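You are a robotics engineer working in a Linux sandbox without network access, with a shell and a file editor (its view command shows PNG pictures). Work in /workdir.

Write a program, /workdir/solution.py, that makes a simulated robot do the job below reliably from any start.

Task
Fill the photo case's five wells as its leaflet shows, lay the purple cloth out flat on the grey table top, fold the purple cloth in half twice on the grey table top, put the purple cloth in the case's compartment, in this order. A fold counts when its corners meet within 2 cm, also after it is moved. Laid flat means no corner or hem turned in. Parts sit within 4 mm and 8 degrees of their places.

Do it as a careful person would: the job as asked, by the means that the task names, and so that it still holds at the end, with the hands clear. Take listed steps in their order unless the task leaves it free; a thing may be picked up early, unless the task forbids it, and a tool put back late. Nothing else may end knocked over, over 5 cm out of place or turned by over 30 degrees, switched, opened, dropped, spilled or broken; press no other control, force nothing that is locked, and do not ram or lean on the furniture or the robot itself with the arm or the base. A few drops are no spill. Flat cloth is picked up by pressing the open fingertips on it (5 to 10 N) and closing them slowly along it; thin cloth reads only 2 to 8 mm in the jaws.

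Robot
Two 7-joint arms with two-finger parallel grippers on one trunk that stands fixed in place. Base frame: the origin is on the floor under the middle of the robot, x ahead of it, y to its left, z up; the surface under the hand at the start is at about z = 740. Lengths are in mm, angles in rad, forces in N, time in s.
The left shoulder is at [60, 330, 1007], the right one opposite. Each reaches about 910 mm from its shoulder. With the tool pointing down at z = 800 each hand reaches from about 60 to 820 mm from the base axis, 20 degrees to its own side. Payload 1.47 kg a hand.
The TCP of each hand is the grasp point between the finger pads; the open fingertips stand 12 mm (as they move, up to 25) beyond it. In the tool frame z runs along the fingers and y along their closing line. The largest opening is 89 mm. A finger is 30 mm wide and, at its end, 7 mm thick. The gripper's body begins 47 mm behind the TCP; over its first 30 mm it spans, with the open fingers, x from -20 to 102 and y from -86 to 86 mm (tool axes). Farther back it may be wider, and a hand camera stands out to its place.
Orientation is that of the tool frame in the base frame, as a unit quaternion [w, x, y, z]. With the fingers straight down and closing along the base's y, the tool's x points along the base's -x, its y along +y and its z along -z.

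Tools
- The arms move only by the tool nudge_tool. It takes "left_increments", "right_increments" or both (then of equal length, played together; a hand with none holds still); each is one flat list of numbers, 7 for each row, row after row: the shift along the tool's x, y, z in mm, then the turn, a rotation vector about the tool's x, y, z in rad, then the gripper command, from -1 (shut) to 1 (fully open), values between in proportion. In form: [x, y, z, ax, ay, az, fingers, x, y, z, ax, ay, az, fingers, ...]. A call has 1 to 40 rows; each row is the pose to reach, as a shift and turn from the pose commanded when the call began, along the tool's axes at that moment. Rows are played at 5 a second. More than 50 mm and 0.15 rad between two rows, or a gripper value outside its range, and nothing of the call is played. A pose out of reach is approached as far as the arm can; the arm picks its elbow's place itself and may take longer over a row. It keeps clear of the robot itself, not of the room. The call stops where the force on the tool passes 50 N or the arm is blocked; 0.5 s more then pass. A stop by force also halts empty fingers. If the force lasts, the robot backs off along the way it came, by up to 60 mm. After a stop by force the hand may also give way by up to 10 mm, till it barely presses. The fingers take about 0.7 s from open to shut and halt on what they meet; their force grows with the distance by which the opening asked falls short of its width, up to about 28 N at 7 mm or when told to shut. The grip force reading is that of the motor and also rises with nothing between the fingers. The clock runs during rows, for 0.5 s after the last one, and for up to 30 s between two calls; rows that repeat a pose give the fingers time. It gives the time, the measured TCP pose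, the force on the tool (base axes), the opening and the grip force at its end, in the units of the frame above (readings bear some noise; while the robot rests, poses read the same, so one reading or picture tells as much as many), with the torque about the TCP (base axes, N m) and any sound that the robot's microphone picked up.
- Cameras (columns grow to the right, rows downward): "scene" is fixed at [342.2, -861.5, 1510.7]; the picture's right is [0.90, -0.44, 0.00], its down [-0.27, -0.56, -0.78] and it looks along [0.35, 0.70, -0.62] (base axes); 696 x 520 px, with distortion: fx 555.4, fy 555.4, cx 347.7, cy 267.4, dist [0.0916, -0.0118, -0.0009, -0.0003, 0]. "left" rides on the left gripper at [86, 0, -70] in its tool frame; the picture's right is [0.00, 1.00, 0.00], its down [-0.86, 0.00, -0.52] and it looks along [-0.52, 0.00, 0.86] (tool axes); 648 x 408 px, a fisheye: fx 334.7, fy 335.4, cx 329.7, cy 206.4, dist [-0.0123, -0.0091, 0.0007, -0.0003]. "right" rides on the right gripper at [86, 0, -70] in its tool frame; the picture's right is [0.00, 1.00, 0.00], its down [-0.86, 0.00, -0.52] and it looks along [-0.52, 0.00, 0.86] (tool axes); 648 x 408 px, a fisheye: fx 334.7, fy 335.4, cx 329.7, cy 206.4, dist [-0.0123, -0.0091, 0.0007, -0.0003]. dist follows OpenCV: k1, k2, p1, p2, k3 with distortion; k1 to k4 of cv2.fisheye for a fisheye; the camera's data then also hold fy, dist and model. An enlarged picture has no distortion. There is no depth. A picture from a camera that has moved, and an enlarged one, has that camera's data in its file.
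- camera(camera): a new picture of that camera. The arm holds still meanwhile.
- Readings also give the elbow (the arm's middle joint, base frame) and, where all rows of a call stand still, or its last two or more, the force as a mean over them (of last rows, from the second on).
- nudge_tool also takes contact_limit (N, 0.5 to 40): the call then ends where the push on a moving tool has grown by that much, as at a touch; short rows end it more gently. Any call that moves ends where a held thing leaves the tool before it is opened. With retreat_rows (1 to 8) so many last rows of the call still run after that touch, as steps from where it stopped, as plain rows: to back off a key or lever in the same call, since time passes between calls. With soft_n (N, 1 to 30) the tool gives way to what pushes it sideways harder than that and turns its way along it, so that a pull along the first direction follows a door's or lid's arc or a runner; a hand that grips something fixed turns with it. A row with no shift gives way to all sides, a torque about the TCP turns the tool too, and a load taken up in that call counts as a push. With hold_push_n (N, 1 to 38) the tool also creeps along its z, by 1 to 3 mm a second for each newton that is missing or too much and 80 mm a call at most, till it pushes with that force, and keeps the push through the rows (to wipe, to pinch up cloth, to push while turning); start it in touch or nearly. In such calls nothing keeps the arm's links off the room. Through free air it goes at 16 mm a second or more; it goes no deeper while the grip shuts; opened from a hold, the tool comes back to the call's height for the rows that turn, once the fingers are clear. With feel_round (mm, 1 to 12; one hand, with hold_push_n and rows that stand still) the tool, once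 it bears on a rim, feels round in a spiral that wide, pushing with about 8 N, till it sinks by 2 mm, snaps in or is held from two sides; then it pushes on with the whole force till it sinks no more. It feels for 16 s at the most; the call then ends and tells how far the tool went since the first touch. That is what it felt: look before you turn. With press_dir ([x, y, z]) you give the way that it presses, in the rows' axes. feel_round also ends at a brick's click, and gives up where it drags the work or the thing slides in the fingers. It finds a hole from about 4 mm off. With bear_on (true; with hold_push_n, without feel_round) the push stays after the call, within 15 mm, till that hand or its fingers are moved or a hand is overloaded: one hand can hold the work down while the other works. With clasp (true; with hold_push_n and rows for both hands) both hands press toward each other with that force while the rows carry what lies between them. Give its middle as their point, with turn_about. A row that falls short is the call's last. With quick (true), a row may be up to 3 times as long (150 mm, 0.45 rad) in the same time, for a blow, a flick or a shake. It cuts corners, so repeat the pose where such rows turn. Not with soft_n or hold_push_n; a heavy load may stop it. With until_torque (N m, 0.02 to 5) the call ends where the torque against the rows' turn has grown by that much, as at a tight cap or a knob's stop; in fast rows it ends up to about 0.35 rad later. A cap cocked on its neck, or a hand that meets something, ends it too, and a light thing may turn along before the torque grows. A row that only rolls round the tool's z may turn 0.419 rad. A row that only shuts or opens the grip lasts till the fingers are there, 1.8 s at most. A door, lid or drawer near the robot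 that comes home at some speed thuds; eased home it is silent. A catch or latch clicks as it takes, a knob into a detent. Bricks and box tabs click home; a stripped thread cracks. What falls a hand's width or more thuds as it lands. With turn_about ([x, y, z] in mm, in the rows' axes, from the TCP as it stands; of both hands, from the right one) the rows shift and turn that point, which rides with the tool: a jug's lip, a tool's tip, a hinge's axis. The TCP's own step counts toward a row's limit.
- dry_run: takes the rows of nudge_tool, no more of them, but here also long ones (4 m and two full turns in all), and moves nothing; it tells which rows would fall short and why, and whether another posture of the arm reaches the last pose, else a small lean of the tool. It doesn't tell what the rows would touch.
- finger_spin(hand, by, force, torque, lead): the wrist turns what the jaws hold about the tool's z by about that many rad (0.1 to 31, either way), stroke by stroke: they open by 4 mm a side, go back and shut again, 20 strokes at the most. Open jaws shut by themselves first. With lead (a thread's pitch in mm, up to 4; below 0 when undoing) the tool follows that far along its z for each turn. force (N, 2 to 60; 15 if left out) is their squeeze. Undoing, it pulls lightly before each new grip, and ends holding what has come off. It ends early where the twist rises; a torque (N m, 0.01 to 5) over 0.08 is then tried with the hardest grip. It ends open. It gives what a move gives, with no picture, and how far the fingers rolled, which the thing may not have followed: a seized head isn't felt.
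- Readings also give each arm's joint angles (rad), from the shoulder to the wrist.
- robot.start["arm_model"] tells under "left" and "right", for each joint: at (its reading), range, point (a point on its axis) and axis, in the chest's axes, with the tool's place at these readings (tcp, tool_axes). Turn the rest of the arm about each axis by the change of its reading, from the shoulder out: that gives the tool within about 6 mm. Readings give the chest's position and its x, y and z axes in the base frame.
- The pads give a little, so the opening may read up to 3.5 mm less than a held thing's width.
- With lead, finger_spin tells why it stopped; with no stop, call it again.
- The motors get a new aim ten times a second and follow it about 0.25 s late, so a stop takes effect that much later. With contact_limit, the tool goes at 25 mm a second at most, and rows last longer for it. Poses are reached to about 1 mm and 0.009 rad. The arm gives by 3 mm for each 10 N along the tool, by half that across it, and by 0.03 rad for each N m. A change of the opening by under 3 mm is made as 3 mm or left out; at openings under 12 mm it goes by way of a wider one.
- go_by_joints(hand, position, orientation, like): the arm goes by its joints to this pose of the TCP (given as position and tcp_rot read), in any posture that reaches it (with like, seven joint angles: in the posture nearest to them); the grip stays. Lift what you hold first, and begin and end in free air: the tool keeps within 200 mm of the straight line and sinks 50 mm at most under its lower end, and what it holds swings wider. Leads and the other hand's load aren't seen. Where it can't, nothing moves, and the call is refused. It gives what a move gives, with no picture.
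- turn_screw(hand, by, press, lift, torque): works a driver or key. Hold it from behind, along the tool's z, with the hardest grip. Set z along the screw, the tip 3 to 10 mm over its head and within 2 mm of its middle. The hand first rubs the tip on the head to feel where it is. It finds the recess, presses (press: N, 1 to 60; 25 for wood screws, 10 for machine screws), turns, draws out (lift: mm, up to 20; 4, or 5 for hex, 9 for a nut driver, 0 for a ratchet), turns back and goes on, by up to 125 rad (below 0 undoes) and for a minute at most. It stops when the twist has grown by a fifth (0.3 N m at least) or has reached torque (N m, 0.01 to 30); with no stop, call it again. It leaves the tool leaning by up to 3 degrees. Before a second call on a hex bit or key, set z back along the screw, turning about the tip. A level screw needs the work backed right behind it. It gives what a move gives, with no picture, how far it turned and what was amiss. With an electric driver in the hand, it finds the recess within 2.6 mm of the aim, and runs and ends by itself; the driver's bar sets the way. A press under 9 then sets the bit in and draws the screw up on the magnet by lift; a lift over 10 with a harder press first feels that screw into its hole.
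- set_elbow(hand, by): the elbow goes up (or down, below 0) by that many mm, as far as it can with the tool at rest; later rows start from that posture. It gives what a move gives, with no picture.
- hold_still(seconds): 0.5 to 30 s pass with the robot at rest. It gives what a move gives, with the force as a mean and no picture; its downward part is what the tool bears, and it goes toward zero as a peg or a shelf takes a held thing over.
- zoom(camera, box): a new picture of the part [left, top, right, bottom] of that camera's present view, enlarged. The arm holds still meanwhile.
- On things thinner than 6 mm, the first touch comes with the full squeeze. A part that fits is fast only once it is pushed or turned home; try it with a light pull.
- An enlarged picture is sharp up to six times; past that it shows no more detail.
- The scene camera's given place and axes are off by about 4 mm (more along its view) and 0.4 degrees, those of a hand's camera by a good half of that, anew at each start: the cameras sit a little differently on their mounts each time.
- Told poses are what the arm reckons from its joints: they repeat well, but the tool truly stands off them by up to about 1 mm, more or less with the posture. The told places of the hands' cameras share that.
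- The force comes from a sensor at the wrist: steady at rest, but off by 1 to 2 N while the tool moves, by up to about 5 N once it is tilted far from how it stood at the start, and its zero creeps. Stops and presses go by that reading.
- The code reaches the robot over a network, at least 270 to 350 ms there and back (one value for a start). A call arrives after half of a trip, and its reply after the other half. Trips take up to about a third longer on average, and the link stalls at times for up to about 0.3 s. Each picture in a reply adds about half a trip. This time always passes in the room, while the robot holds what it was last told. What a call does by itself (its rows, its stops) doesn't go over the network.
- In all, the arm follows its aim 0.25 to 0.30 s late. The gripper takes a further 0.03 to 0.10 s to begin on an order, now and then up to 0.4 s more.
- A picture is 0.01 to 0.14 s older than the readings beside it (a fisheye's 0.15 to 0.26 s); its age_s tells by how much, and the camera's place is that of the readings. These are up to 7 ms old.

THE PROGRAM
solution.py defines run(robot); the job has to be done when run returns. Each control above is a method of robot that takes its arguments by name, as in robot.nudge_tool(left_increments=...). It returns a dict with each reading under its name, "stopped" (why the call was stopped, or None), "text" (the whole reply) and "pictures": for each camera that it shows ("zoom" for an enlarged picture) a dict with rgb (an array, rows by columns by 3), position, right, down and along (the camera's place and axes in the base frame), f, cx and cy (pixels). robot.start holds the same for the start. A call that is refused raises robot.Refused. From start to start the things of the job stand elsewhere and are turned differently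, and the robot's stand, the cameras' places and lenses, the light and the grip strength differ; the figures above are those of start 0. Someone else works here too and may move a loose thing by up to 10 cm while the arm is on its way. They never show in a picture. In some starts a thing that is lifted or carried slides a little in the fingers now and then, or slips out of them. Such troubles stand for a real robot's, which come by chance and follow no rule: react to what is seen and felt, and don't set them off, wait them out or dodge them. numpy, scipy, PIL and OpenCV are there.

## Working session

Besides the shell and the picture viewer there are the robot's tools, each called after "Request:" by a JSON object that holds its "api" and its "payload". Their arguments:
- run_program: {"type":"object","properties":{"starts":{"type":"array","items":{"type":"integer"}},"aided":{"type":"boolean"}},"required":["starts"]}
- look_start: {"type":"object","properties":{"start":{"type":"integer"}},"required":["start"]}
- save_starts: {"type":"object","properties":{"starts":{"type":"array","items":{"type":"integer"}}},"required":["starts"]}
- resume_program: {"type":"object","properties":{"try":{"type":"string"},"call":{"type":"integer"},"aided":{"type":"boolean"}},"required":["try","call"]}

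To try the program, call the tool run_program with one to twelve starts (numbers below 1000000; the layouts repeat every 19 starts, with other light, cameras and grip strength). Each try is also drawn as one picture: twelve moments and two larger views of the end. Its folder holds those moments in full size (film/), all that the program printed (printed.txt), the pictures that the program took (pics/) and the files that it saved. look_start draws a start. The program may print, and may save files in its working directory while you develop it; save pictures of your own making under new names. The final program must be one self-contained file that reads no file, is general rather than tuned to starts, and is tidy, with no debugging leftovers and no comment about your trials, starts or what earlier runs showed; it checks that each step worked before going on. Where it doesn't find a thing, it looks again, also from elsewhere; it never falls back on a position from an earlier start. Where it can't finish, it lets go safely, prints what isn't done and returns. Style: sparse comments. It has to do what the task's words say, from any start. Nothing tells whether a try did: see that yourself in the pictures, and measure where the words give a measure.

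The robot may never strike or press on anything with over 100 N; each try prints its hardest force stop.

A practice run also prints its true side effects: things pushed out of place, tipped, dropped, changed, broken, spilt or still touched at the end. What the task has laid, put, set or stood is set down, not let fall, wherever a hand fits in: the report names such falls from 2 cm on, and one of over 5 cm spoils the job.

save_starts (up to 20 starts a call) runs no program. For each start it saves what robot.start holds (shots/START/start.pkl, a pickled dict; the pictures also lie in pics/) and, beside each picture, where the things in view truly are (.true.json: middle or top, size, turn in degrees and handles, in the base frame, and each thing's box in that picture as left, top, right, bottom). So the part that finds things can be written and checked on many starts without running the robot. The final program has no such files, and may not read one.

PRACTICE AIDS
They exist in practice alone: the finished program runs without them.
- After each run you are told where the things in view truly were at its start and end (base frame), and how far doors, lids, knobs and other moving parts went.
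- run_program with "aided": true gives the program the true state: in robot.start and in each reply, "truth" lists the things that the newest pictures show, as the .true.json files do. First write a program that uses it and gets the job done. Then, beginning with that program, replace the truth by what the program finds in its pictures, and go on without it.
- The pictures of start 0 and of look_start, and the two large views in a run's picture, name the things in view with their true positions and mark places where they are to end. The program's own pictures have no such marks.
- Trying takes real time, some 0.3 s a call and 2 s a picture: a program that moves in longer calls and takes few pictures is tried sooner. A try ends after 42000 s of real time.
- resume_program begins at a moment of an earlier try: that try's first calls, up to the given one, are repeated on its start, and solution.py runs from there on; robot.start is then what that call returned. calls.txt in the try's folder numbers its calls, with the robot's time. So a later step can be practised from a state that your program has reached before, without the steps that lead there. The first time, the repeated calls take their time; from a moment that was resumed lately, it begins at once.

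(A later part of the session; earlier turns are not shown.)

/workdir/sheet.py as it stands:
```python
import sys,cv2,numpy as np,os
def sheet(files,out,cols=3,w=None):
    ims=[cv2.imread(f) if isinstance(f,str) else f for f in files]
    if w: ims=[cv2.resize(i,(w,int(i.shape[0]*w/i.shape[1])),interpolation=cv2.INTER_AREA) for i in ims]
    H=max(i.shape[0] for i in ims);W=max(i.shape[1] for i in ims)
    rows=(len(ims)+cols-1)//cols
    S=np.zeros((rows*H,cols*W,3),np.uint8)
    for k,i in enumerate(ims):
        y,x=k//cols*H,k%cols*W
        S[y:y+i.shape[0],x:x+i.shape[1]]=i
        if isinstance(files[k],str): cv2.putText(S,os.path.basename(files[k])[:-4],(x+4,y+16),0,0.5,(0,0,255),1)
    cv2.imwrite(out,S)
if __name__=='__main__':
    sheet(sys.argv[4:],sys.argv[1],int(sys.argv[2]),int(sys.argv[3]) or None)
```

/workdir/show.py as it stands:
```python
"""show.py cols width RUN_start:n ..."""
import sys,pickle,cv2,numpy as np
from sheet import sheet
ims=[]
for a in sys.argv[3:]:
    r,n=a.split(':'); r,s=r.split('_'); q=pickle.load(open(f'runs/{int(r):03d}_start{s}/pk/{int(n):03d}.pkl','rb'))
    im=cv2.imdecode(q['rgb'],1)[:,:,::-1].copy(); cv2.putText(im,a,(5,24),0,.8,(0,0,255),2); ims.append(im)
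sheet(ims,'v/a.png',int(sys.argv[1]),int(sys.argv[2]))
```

View /workdir/v/a.png

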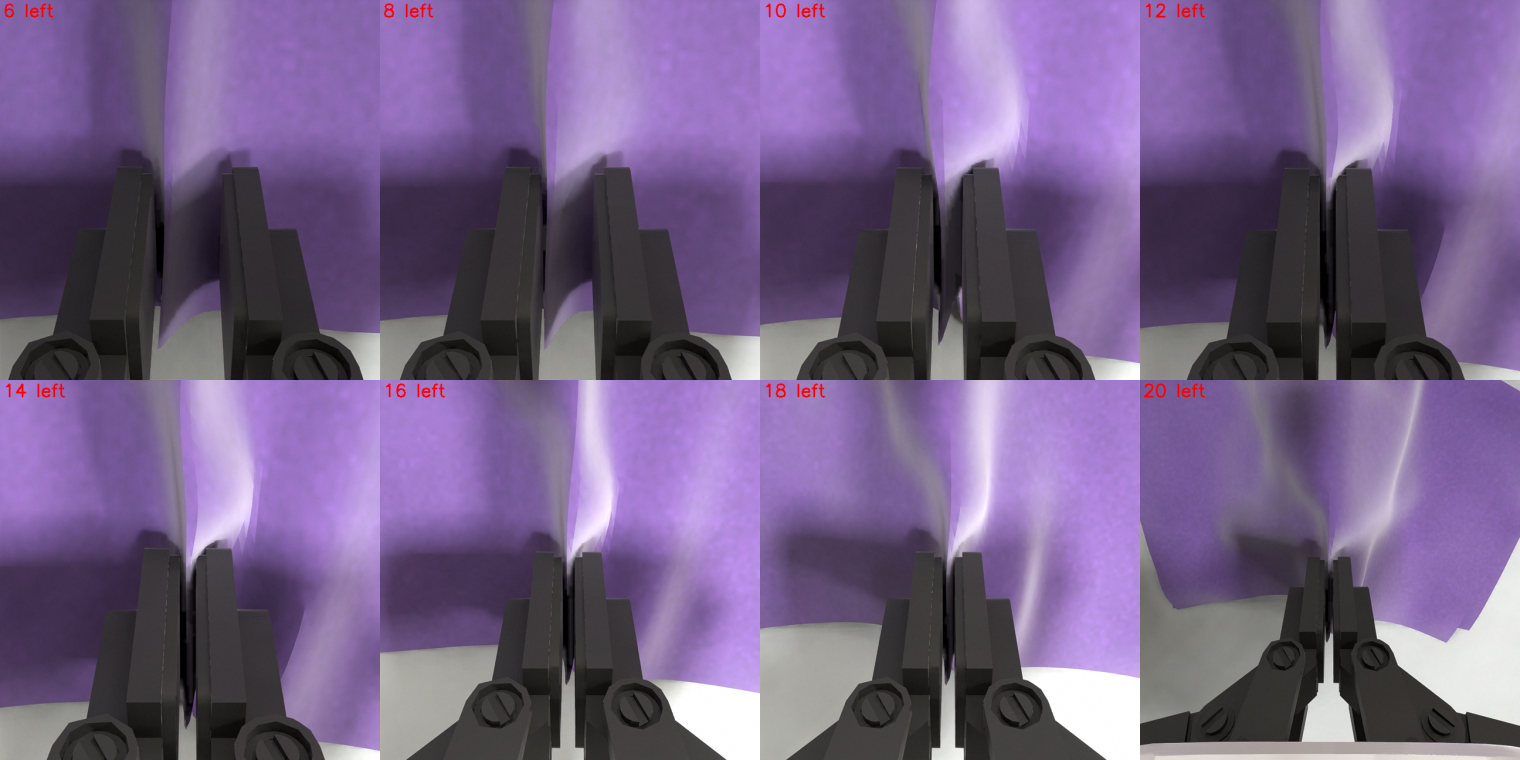

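```bash
cd /workdir; python3 flats.py '041_start59,041_start60,041_start67,041_start63' | sed 's/ d\[[^]]*\]//' | cut -c1-150
```

```text
== 041_start59
PHASE lay the cloth flat | @148 27.9% T0.29 z[1,1,17,-17] 15.9 -13>345
p[6.5,3.2] s298 0.3 345>345 | @164 55.1% T0.55 z[1,1,1,1] 2.8 -171>180
p[6.8,6.8] s303 1.0 180>180 | @178 98.2% T0.97 z[12,2,1,2] o[328,333,337,345] 2 2 -5
| @181 98.2% T0.97 z[12,2,1,2]
| @190 98.5% T0.96 z[12,1,1,2] o[331,336,338,339] 3 5 -4 PHASE fold the cloth 1.0 3>0
p[2.2,2.2] | @203 50.2% T0.51 z[3,4,1,1] o[167,170,339,343] 2 3 -2 PHASE fold the cloth again 2.2 -91>270
p[2.2,2.2] | @217 31.4% T0.32 z[1,2,1,1] o[151,189,190,264] 25 25 -44 PHASE again
p[2.9] 0.0 0>0 | @233 28.9% T0.3 z[15,1,1,1] 12.2 -63>345
p[3.2,6.8] s354 1.4 345>0 | @247 65.8% T0.65 z[5,2,1,1] 1.5 -208>90
p[6.1,6.5] s300 0.5 90>90 | @260 95.5% T0.95 z[8,6,7,-1] 1.5 -90>300
p[2.2,6.8] | @273 97.9% T0.96 z[7,8,18,1] o[329,330,339,343] 3 5 -4
| @283 99.0% T0.98 z[7,7,13,1] o[335,335,337,340] 2 4 -2 PHASE fold the cloth 0.9 -149>195
p[2.2,2.2] | @296 50.6% T0.52 z[8,8,1,6] o[168,170,340,343] 2 2 -4 PHASE fold the cloth again 2.9 -74>285
p[4,2.5] | @309 25.1% T0.26 z[10,1,2,9] o[167,168,169,172] 2 2 -3 PHASE put the cloth in the com
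p2.9 | @327 25.2% T0.27 z[16,6,7,15]
== 041_start60
!left !left PHASE lay the cloth flat | @196 20.0% T0.22 z[1,1,1,50] 24.4 -170>180
p[1.9,11.3] s168 2.9 180>180 | @212 56.9% T0.56 z[2,1,1,31] 9.8 -72>345
p[2.4,2.4] s382 9.1 345>270 | @226 69.1% T0.69 z[1,1,1,1] 5.0 -241>180
p[1.9,4.8] s303 3.9 180>180 | @240 95.0% T0.95 z[1,1,1,1] 6.3 -179>180
p[2.4,2.4] s310 4.5 180>180 | @253 95.4% T0.93 z[1,1,1,1]
6.5 0>345 p[7.2,4.3] | @268 99.3% T0.98 z[1,4,1,1]
| @277 99.5% T0.98 z[1,4,1,1]
| @286 98.2% T0.98 z[1,4,1,1]
PHASE fold the cloth 1.5 -14>300 p[7.2,1.9] | @302 51.3% T0.53 z[1,1,1,1] o[169,171,340,352] 10 10 -12 PHASE again
p[2.4] 0.4 183>195 | @319 34.8% T0.34 z[15,17,1,6] 12.6 83>180
p[5.5,6.5] s398 12.2 180>105 | @332 51.4% T0.51 z[62,4,-5,2] 12.7 -26>345
p[1.9,12.5] s260 1.8 345>345 | @345 97.5% T0.95 z[13,9,17,9] o[331,333,336,338] 3 3 -5
| @355 99.2% T0.97 z[12,13,16,4] o[336,336,336,341] 2 4 -4 PHASE fold the cloth 1.6 -10>300
p[4.3,4.3] | @367 50.0% T0.5 z[11,1,1,3] o[167,171,336,341] 3 3 -5 PHASE fold the cloth again 5.3 30>300
p[4.3,3.6] | @382 24.9% T0.26 z[14,4,1,1] o[166,166,170,172] 2 3 -3 PHASE put the cloth in the com
p3.1 | @398 25.0% T0.26 z[35,30,29,24]
== 041_start63
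PHASE lay the cloth flat | @243 24.8% T0.25 z[1,1,5,1] 20.4 36>345
p[3.2,2.9] s307 0.4 345>345 | @257 75.4% T0.74 z[2,1,1,1] 6.0 -180>165
p[2.5,10.8] s264 1.1 165>165 | @273 93.4% T0.91 z[1,1,1,1] 3.1 -194>180
p[6.1,10.1] s285 1.3 180>180 | @286 95.6% T0.94 z[1,1,1,1] 2.7 -179>165
p[2.2,2.2] | @298 89.3% T0.88 z[1,1,1,1] 2.7 -17>345
p[2.2,2.5] s298 0.0 345>345 | @311 94.9% T0.92 z[1,1,1,1] 4.5 -193>165
p[7.2,8.3] | @323 96.8% T0.95 z[1,1,21,1] o[321,324,347,347] 5 3 -31 3.7 -196>165
p[2.2,12.2] s292 1.3 165>165 | @336 100.8% T0.99 z[1,1,4,1] o[336,338,345,345] 3 3 -20 2.2 -195>165
p[4.7,6.1] | @348 93.9% T0.92 z[1,1,1,1] 5.4 -195>165
p[2.5,2.9] s296 1.2 165>165 | @361 92.3% T0.9 z[1,1,3,1] 6.8 71>165
p[6.8,5] | @374 100.2% T0.98 z[1,1,1,1] o[335,340,340,345] 5 4 -18 3.7 -196>165
p[2.5,2.5] | @388 101.2% T0.99 z[1,1,1,1] o[340,341,342,342] 2 4 -10
| @391 101.3% T0.99 z[1,1,1,1]
| @400 100.8% T0.99 z[1,1,1,1] o[339,340,340,341] 2 5 -6 PHASE fold the cloth 1.2 -17>0
p[2.2,2.2] | @412 51.1% T0.52 z[2,4,1,1] o[169,171,339,347] 2 5 -6 PHASE fold the cloth again 3.7 -89>285
p[2.2,2.2] | @426 29.9% T0.3 z[1,9,1,3] o[161,163,203,244] 7 6 -26 PHASE again
p[2.2] 0.0 21>15 | @440 32.6% T0.33 z[3,3,1,39] 9.4 -57>345
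p[2.2,7.6] s229 0.0 345>330 | @457 46.0% T0.46 z[10,10,1,33] 11.6 -57>345
p[6.8,3.6] s323 0.0 345>345 | @472 41.8% T0.43 z[20,13,1,2] 8.9 -229>165
p[11.2,6.8] s270 1.1 165>165 | @485 96.4% T0.93 z[1,15,17,14] 6.5 72>165
p[1.4,2.2] s299 1.2 165>165 | @499 98.1% T0.95 z[1,19,16,8] o[328,336,338,343] 2 4 -16 3.4 -199>165
p[1.4,2.5] | @513 98.4% T0.96 z[4,20,16,10] o[326,337,341,345] 2 2 -11 2.1 -22>345
p[6.1,3.2] s291 0.1 345>345 | @526 99.0% T0.96 z[9,11,13,14] o[332,335,339,343] 4 6 -12 3.3 -11>345
p[2.2,5.8] s300 0.0 345>345 | @539 98.2% T0.96 z[9,11,21,15] o[331,338,339,341] 6 4 -17 4.1 -194>165
p[1.4,6.5] | @551 98.5% T0.96 z[2,13,20,11] o[326,337,343,343] 2 3 -16 6.3 -197>165
p[1.4,6.5] s302 1.2 165>165 | @564 99.4% T0.97 z[1,13,19,10] o[330,340,342,343] 2 2 -16 8.2 -22>345
p[11.9,8.6] s303 0.0 345>345 | @577 97.9% T0.96 z[6,10,12,1] o[315,341,343,350] 11 10 -15 3.9 -102>330
p[4,6.5] s289 0.2 330>345 | @590 100.8% T0.98 z[1,7,10,3] o[330,341,344,347] 5 5 -9
| @602 98.5% T0.96 z[1,1,10,4] o[333,337,337,339] 3 4 -13 1.9 -18>345
p[5.8,2.9] s303 0.0 345>345 | @616 99.7% T0.98 z[1,1,12,4] o[328,339,342,345] 4 4 -8 PHASE fold the cloth 1.2 -17>0
p[2.2,2.2] | @628 50.8% T0.51 z[1,19,24,8] o[162,175,335,363] 4 8 -24 PHASE again
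p[2.2] 0.1 -9>15 | @646 31.1% T0.31 z[3,16,1,1] 13.2 82>165
p[7.9,2.5] s323 1.2 165>165 | @661 47.0% T0.47 z[3,1,13,3] 12.2 -51>345
p[6.5,2.2] s317 0.0 345>345 | @676 71.1% T0.69 z[12,1,17,1] 4.1 -268>165
p[2.5,5.8] s311 1.2 165>165 | @691 97.1% T0.95 z[2,9,1,1] o[327,331,339,342] 5 5 -18 2.4 -107>330
p[3.6,2.5] | @703 98.9% T0.97 z[4,8,1,1] o[332,333,340,344] 4 3 -7
| @714 101.7% T1.0 z[3,6,1,0] o[340,341,341,343] 2 5 -4 PHASE fold the cloth 1.2 -29>0
p[2.2,2.2] | @726 50.8% T0.52 z[3,7,5,3] o[170,171,341,341] 2 2 -4 PHASE fold the cloth again 3.7 270>285
p[6.1,3.2] | @740 26.5% T0.27 z[13,1,33,1] o[165,167,179,192] 7 7 -23 PHASE again
p[1.4] 0.0 -31>315 | @754 21.7% T0.22 z[10,35,5,1] 12.7 47>345
p[2.9,6.1] s191 0.5 345>345 | @770 25.9% T0.25 z[4,30,22,1] 17.4 8>345
p[6.8,2.2] s192 0.3 345>345 | @785 17.3% T0.18 z[1,36,24,6] 27.6 -204>165
p[8.3,2.9] s178 1.3 165>180 | @800 25.7% T0.25 z[1,29,27,29] 16.4 -179>165
p[6.8,2.2] s222 1.4 165>165 | @816 29.7% T0.29 z[5,6,18,18] 16.0 13>345
p[7.6,2.2] s259 0.1 345>330 | @831 23.7% T0.24 z[10,18,16,34]
p[7.9] 0.0 360>0 | @845 27.3% T0.27 z[4,8,42,2] 19.6 -76>345
p[3.2,6.1] s317 0.0 345>345 | @860 33.3% T0.34 z[1,2,1,4] 12.9 -151>165
p[2.9,2.5] s251 1.1 165>165 | @873 67.0% T0.67 z[7,1,1,1] 5.1 -35>345
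p[2.2,10.8] s314 0.0 345>345 | @886 97.4% T0.95 z[1,7,1,1] o[324,338,339,339] 9 9 -22 2.0 -198>165
p[6.8,6.1] | @898 100.5% T0.98 z[1,1,1,1] o[336,338,341,345] 2 4 -15 2.5 -106>330
p[2.9,2.2] | @910 100.5% T0.98 z[1,1,1,1] o[338,340,341,343] 3 2 -21 1.4 -28>345
p[6.5,5.8] | @923 100.9% T0.98 z[1,1,1,1] o[337,340,342,345] 4 4 -21 3.5 -14>345
p[6.1,6.8] s298 0.0 345>345 | @936 100.2% T0.98 z[1,1,1,1] o[331,341,341,347] 4 4 -21 3.0 -16>345
p[2.5,6.5] s316 0.0 345>345 | @949 99.4% T0.97 z[1,1,1,1] o[331,339,342,343] 6 6 -21 6.6 -99>330
p[6.5,6.8] s286 0.2 330>345 | @963 100.5% T0.98 z[1,8,1,1] o[336,337,341,346] 4 4 -7 PHASE fold the cloth 1.2 -16>0
p[2.2,2.2] | @976 50.4% T0.5 z[7,13,9,3] o[168,170,339,346] 3 3 -10 PHASE fold the cloth again 3.7 270>285
p[6.8,2.2] | @991 25.3% T0.26 z[7,13,1,2] o[166,169,170,175] 4 4 -7 PHASE put the cloth in the com
p3.2 | @1009 25.2% T0.26 z[14,14,6,7]
== 041_start67
PHASE lay the cloth flat | @249 18.0% T0.2 z[1,1,1,27] 23.7 -189>180
p[7.4,3.5] s202 2.0 180>180 | @265 30.4% T0.3 z[1,1,33,9] 17.2 -47>0
p[8.6,4.3] s263 2.2 0>0 | @280 71.8% T0.72 z[1,1,1,26] 5.6 -258>180
p[5.1,5.9] s305 2.5 180>180 | @293 98.0% T0.96 z[1,1,1,1] o[328,332,340,343] 4 4 -8
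| @296 97.9% T0.96 z[1,1,1,1] o[328,331,341,343] 4 4 -9 PHASE fold the cloth 1.0 -1>0
p[2,2] | @310 49.9% T0.49 z[1,1,6,1] o[167,169,338,339] 3 3 -4 PHASE fold the cloth again 4.2 -89>285
p[4.3,6.6] | @322 27.8% T0.28 z[1,1,8,1] o[164,167,183,207] 10 10 -18 PHASE again
p[2] 0.1 55>30 | @337 32.8% T0.33 z[20,17,3,2] 8.9 -32>0
p[2,3.1] s247 1.8 0>345 | @354 55.9% T0.54 z[3,7,5,1] 7.5 -178>180
p[2.3,4.3] s287 2.3 180>180 | @367 91.3% T0.89 z[5,14,1,1] 3.0 0>0
p[2.7,3.1] | @379 94.6% T0.93 z[12,20,8,1] 3.8 -176>180
p[4.7,4.7] | @394 97.7% T0.96 z[10,20,5,1] o[331,335,336,340] 5 5 -11 2.9 -1>0
p[7.4,2] | @406 98.0% T0.97 z[14,12,12,8] o[329,331,340,344] 3 7 -12 5.3 -92>0
p[5.1,2.3] | @418 99.5% T0.97 z[17,13,14,11] o[334,339,340,342] 3 4 -12 5.0 -1>0
p[1.6,2] | @431 98.9% T0.97 z[4,13,12,12] o[327,337,341,347] 4 4 -12 4.0 -95>0
p[3.9,1.6] | @443 99.1% T0.96 z[1,13,7,13] o[335,338,338,340] 3 5 -15 6.8 0>0
p[5.5,5.9] | @456 98.7% T0.97 z[3,13,15,15] o[333,336,340,341] 2 3 -15 6.6 -171>180
p[3.1,4.7] s304 2.5 180>180 | @470 97.9% T0.96 z[16,21,22,15] o[324,339,339,342] 4 4 -12 5.5 -181>180
p[2,5.1] s293 2.3 180>180 | @483 98.8% T0.96 z[14,17,9,16] o[328,341,341,343] 5 5 -15 6.8 -3>0
p[4.3,6.6] | @495 97.9% T0.96 z[13,21,16,8] o[329,334,342,342] 4 5 -23 6.5 -2>0
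p[2.7,1.6] s300 2.3 0>0 | @508 98.0% T0.96 z[16,20,16,10] o[325,337,342,343] 3 4 -21 7.5 -174>180
p[3.9,2.7] s293 2.3 180>180 | @522 95.0% T0.93 z[6,18,13,10] 9.2 -5>0
p[7.4,1.6] | @534 97.3% T0.95 z[3,21,18,27] o[328,329,341,342] 3 5 -21 12.4 4>0
p[6.2,5.9] !left 1.1 128>90 | @548 36.3% T0.36 z[1,24,14,1]
p[3.1] 0.0 -9>0 | @565 24.4% T0.25 z[1,0,16,10] 17.4 46>0
p[2.7,1.6] s255 2.2 0>0 | @579 32.0% T0.32 z[1,1,12,1] 15.5 -223>180
p[3.9,11.7] s332 4.2 180>180 | @595 43.1% T0.43 z[17,1,1,1] 19.7 -41>0
p[3.1,2] s247 1.7 0>345 | @610 47.2% T0.47 z[19,8,1,2] 18.7 86>180
p[2,12.9] s248 2.2 180>180 | @626 74.2% T0.74 z[11,10,1,1] 11.8 -181>180
p[8.2,6.6] s280 2.3 180>180 | @641 93.0% T0.92 z[1,2,1,1] 8.5 -182>180
p[2,6.6] s264 2.3 180>180 | @654 94.8% T0.93 z[1,2,1,1] 8.1 -181>180
p[2.3,2.3] s285 2.3 180>180 | @667 94.8% T0.93 z[1,3,1,1]
```

```bash
cd /workdir && python3 show.py 4 400 41_63:286 41_63:298 41_63:311 41_63:336 41_63:348 41_63:361 41_63:923 41_60:240 41_60:253 41_67:379 41_67:456 41_67:654
```

```text
(no output)
```

View /workdir/v/a.png

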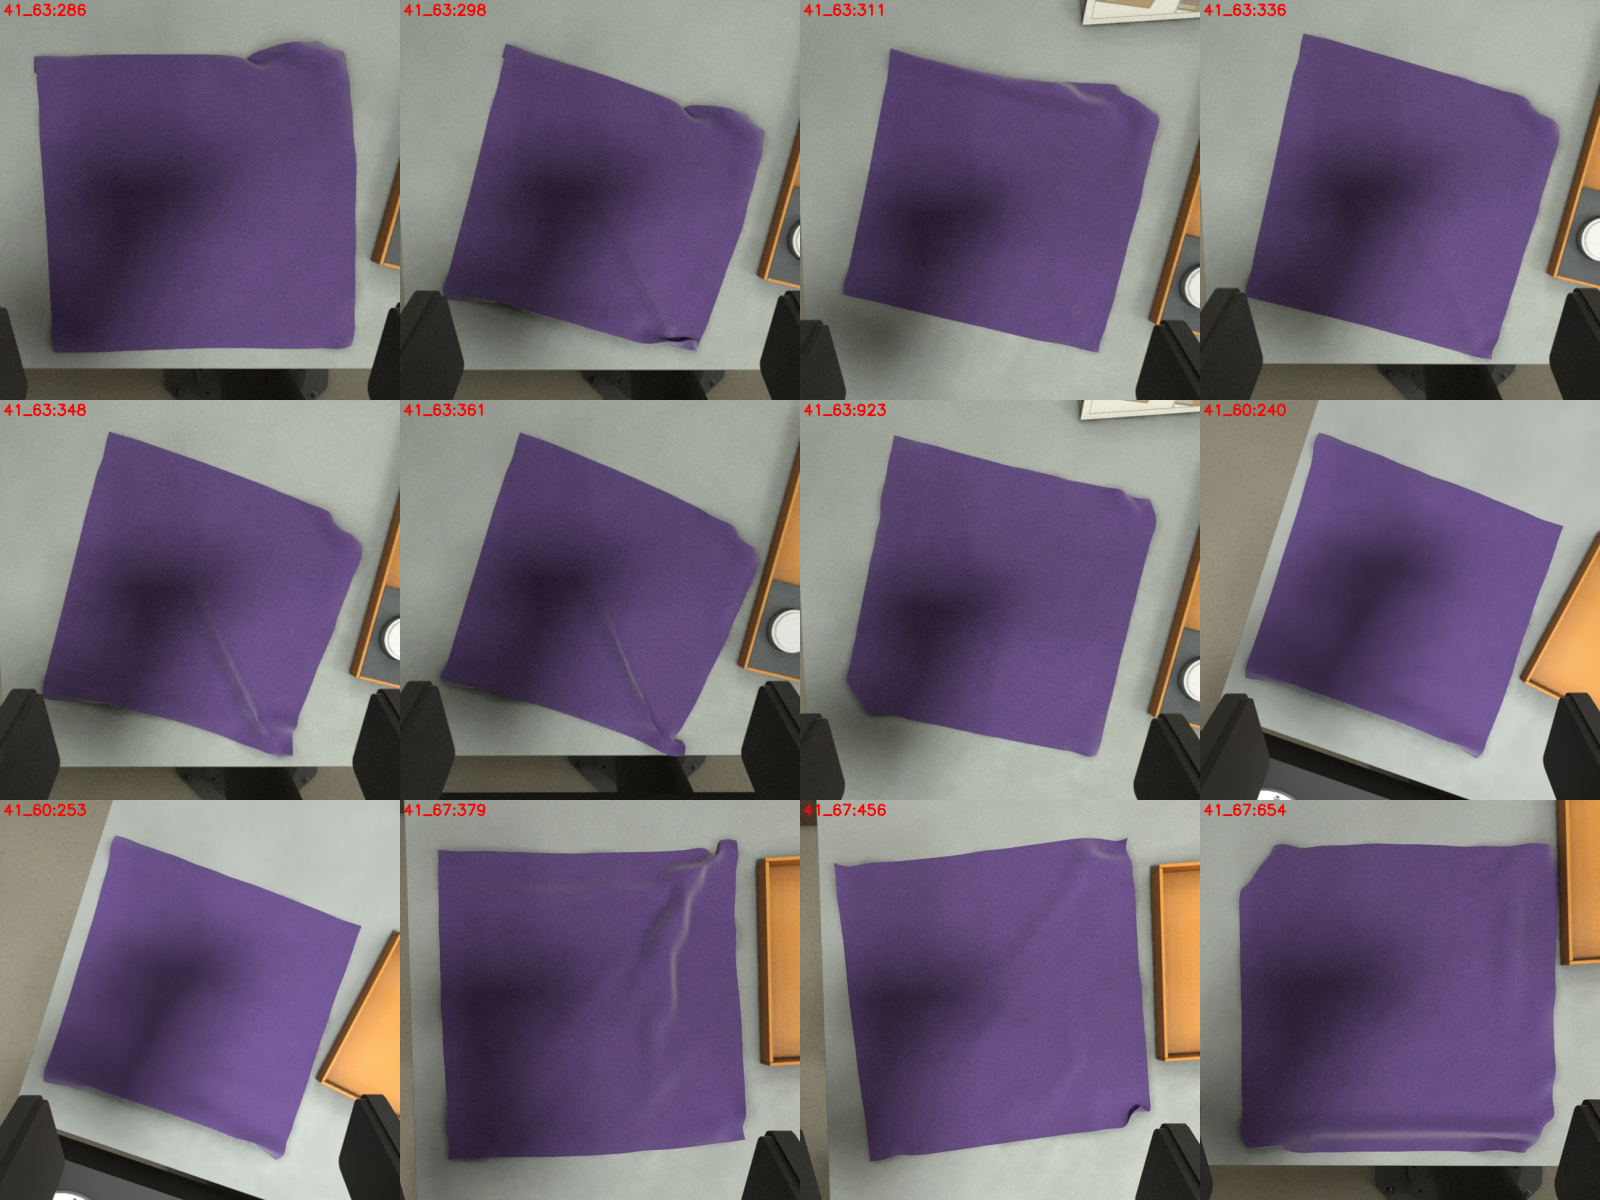

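```bash
cd /workdir
n=$(grep -c '^\[' runs/041_start65/log.txt); ./lx 041_start65 $((n-18)) $n 170 | sed 's/ q\[[^]]*\]//g'; ls runs/041_start65/pk | tail -3; ls runs/041_start60/pk | tail -5;  ls runs/041_start63/pk | sort -n | tail -5
```

```text
[178] {left: 4,right: 4} t=343 L[615,136,1138] F[-0.2,-0.6,0.5] w88 R[390,-290,1027] F[-0.4,0.6,0.2] w49
[179] camera {camera: left}
[180] zoom {camera: left,box: [200,51,458,307]}
survey [659,148] 30 [([688,2],3.9),([744,202],3.9),([718,310],3.4),([578,248],0),([593,-12],2.9)] [271,77,322,202]
   true [[706,305,741],[577,242,756],[587,-11,750],[658,35,795]] 0.31 796 d [144,253,96,279,338,226]
  way 17 [('l',[597,229],-267),('r',[622,7],245)] -173 -> [335,150] 180 [[0,0,10,10,10,0,0],[0,10,32,20,10,10,0]]
[181] {left: 22,right: 22} t=354 L[596,228,833] F[-0.5,-0.5,0.4] w49 R[622,6.2,831] F[-0.3,0.5,0.7] w49
[182] {left: 15,right: 15,contact_limit: 5} t=358 L[596,228,764] F[-0.6,-0.4,1.2] w49 R[623,6.5,765] F[-0.3,0.4,1.5] w50 q[0.5,0.9,0,1.3,
[183] {left: 9,right: 9,hold_push_n: 8} t=362 L[599,228,765] F[0.9,-0.4,8.4] w2.3 R[625,7,766] F[-0.2,-0.4,9] w2.9 q[0.5,0.9,0,1.3,-0,0.9
  pinched [2.3,2.9]
   true [[701,324,741],[599,234,756],[599,-6,757],[675,47,787]] 0.27 787 d [137,240,97,282,346,204]
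[184] {left: 2,right: 2} t=364 L[593,229,775] F[-0.5,-0.6,0.3] w2.3 R[619,6.1,773] F[-0.3,0.4,0.2] w2.9
[185] {left: 13,right: 13} t=367 L[727,259,1090] F[-0.4,-0.7,0.3] w2.3 R[718,33,1092] F[-0.7,-0.3,0.2] w2.9 q[0.4,0.6,0.2,1.1,-0.1,0.9,-1
  w [2.3,2.9]
   true [[801,171,828],[728,264,1081],[708,19,1073],[751,49,1113]] 0.14 1120 d [279,246,66,314,303,219]
[186] {left: 31,right: 31,contact_limit: 3} t=370 L[726,289,1090] F[-0.5,-2.9,0.3] w2.3 R[717,3.8,1092] F[-0.2,2,0.6] w2.9 q[0.3,0.5,0.2,
  span 274 [2.3,2.9]
   true [[748,140,860],[727,294,1081],[707,-10,1073],[725,8,1112]] 0.12 1119 d [270,305,47,285,264,288]
  way 2.1 [('l',[731,289],90),('r',[730,11],270)] 180 -> [335,140] 180 [[10,10,10,0,0],[32,20,10,10,0]]
[187] {left: 20,right: 20} t=375 L[370,275,801] F[-0.3,-0.9,0.5] w2.3 R[367,1.4,801] F[-0.4,0.7,0.1] w2.9 q[0.6,0.2,0.3,2.5,-0.3,0.4,-0.5
  w [2.3,2.9]
   true [[623,166,748],[370,281,792],[351,-16,789],[381,9,816]] 0.43 824 d [281,298,47,296,330,273]
[188] {left: 9,right: 9,contact_limit: 6} t=378 L[335,276,787] F[-0.5,-1.2,0.4] w2.3 R[335,2.7,788] F[-0.5,1.3,0.5] w2.9 q[0.6,0.2,0.3,
[189] {left: 2,right: 2} t=380 L[335,276,787] F[-0.5,-0.4,0.5] w49 R[335,2.5,787] F[-0.3,0.5,0.4] w49
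[190] {left: 4,right: 4} t=382 L[335,277,857] F[-0.3,-0.4,0.4] w49 R[335,2.6,857] F[-0.4,0.5,0.4] w49
[191] {left: 13,right: 13} t=386 L[441,138,1138] F[-0.4,-0.6,0.4] w88 R[391,-289,1028] F[-0.4,0.6,0.2] w49
[192] camera {camera: left}
[193] {left: 12,right: 12} t=390 L[388,370,1027] F[-0.2,-0.5,0.5] w88 R[368,-260,1139] F[-0.1,-0.1,0.1] w88
[194] camera {camera: right}
[195] zoom {camera: right,box: [255,156,373,274]}
Traceback (most recent call last):
  File "solution.py",line 1967,in run
    job.work()
    ~~~~~~~~^^
  File "solution.py",line 1938,in work
    shape = self.fold_and_stow(self.lay_flat(folder.survey()))
                               ~~~~~~~~~~~~~^^^^^^^^^^^^^^^^^
  File "solution.py",line 1904,in lay_flat
    shape = folder.flatten(shape)
  File "solution.py",line 1755,in flatten
    shape = self.survey()
  File "solution.py",line 1556,in survey
    say("survey",shape.centre,shape.share * 100,[(t.corner.round().tolist(),round(t.flaw,1)) for t in shape.tips],[round(length_of(e)) for e in shape.edges])
                  ^^^^^^^^^^^^
AttributeError: 'Silhouette' object has no attribute 'centre'

[196] {left: 5,right: 5} t=393 L[390,369,1027] F[-0.4,-0.4,0.4] w88 R[390,-290,1026] F[-0.4,0.5,0.2] w88
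END 1 393
192.pkl
194.pkl
195.pkl
397.pkl
398.pkl
401.pkl
403.pkl
405.pkl
1008.pkl
1009.pkl
1012.pkl
1014.pkl
1016.pkl
```

```bash
cd /workdir && python3 show.py 3 520 41_65:192 41_65:194 41_60:401 41_60:403 41_63:1012 41_63:1014
```

```text
(no output)
```

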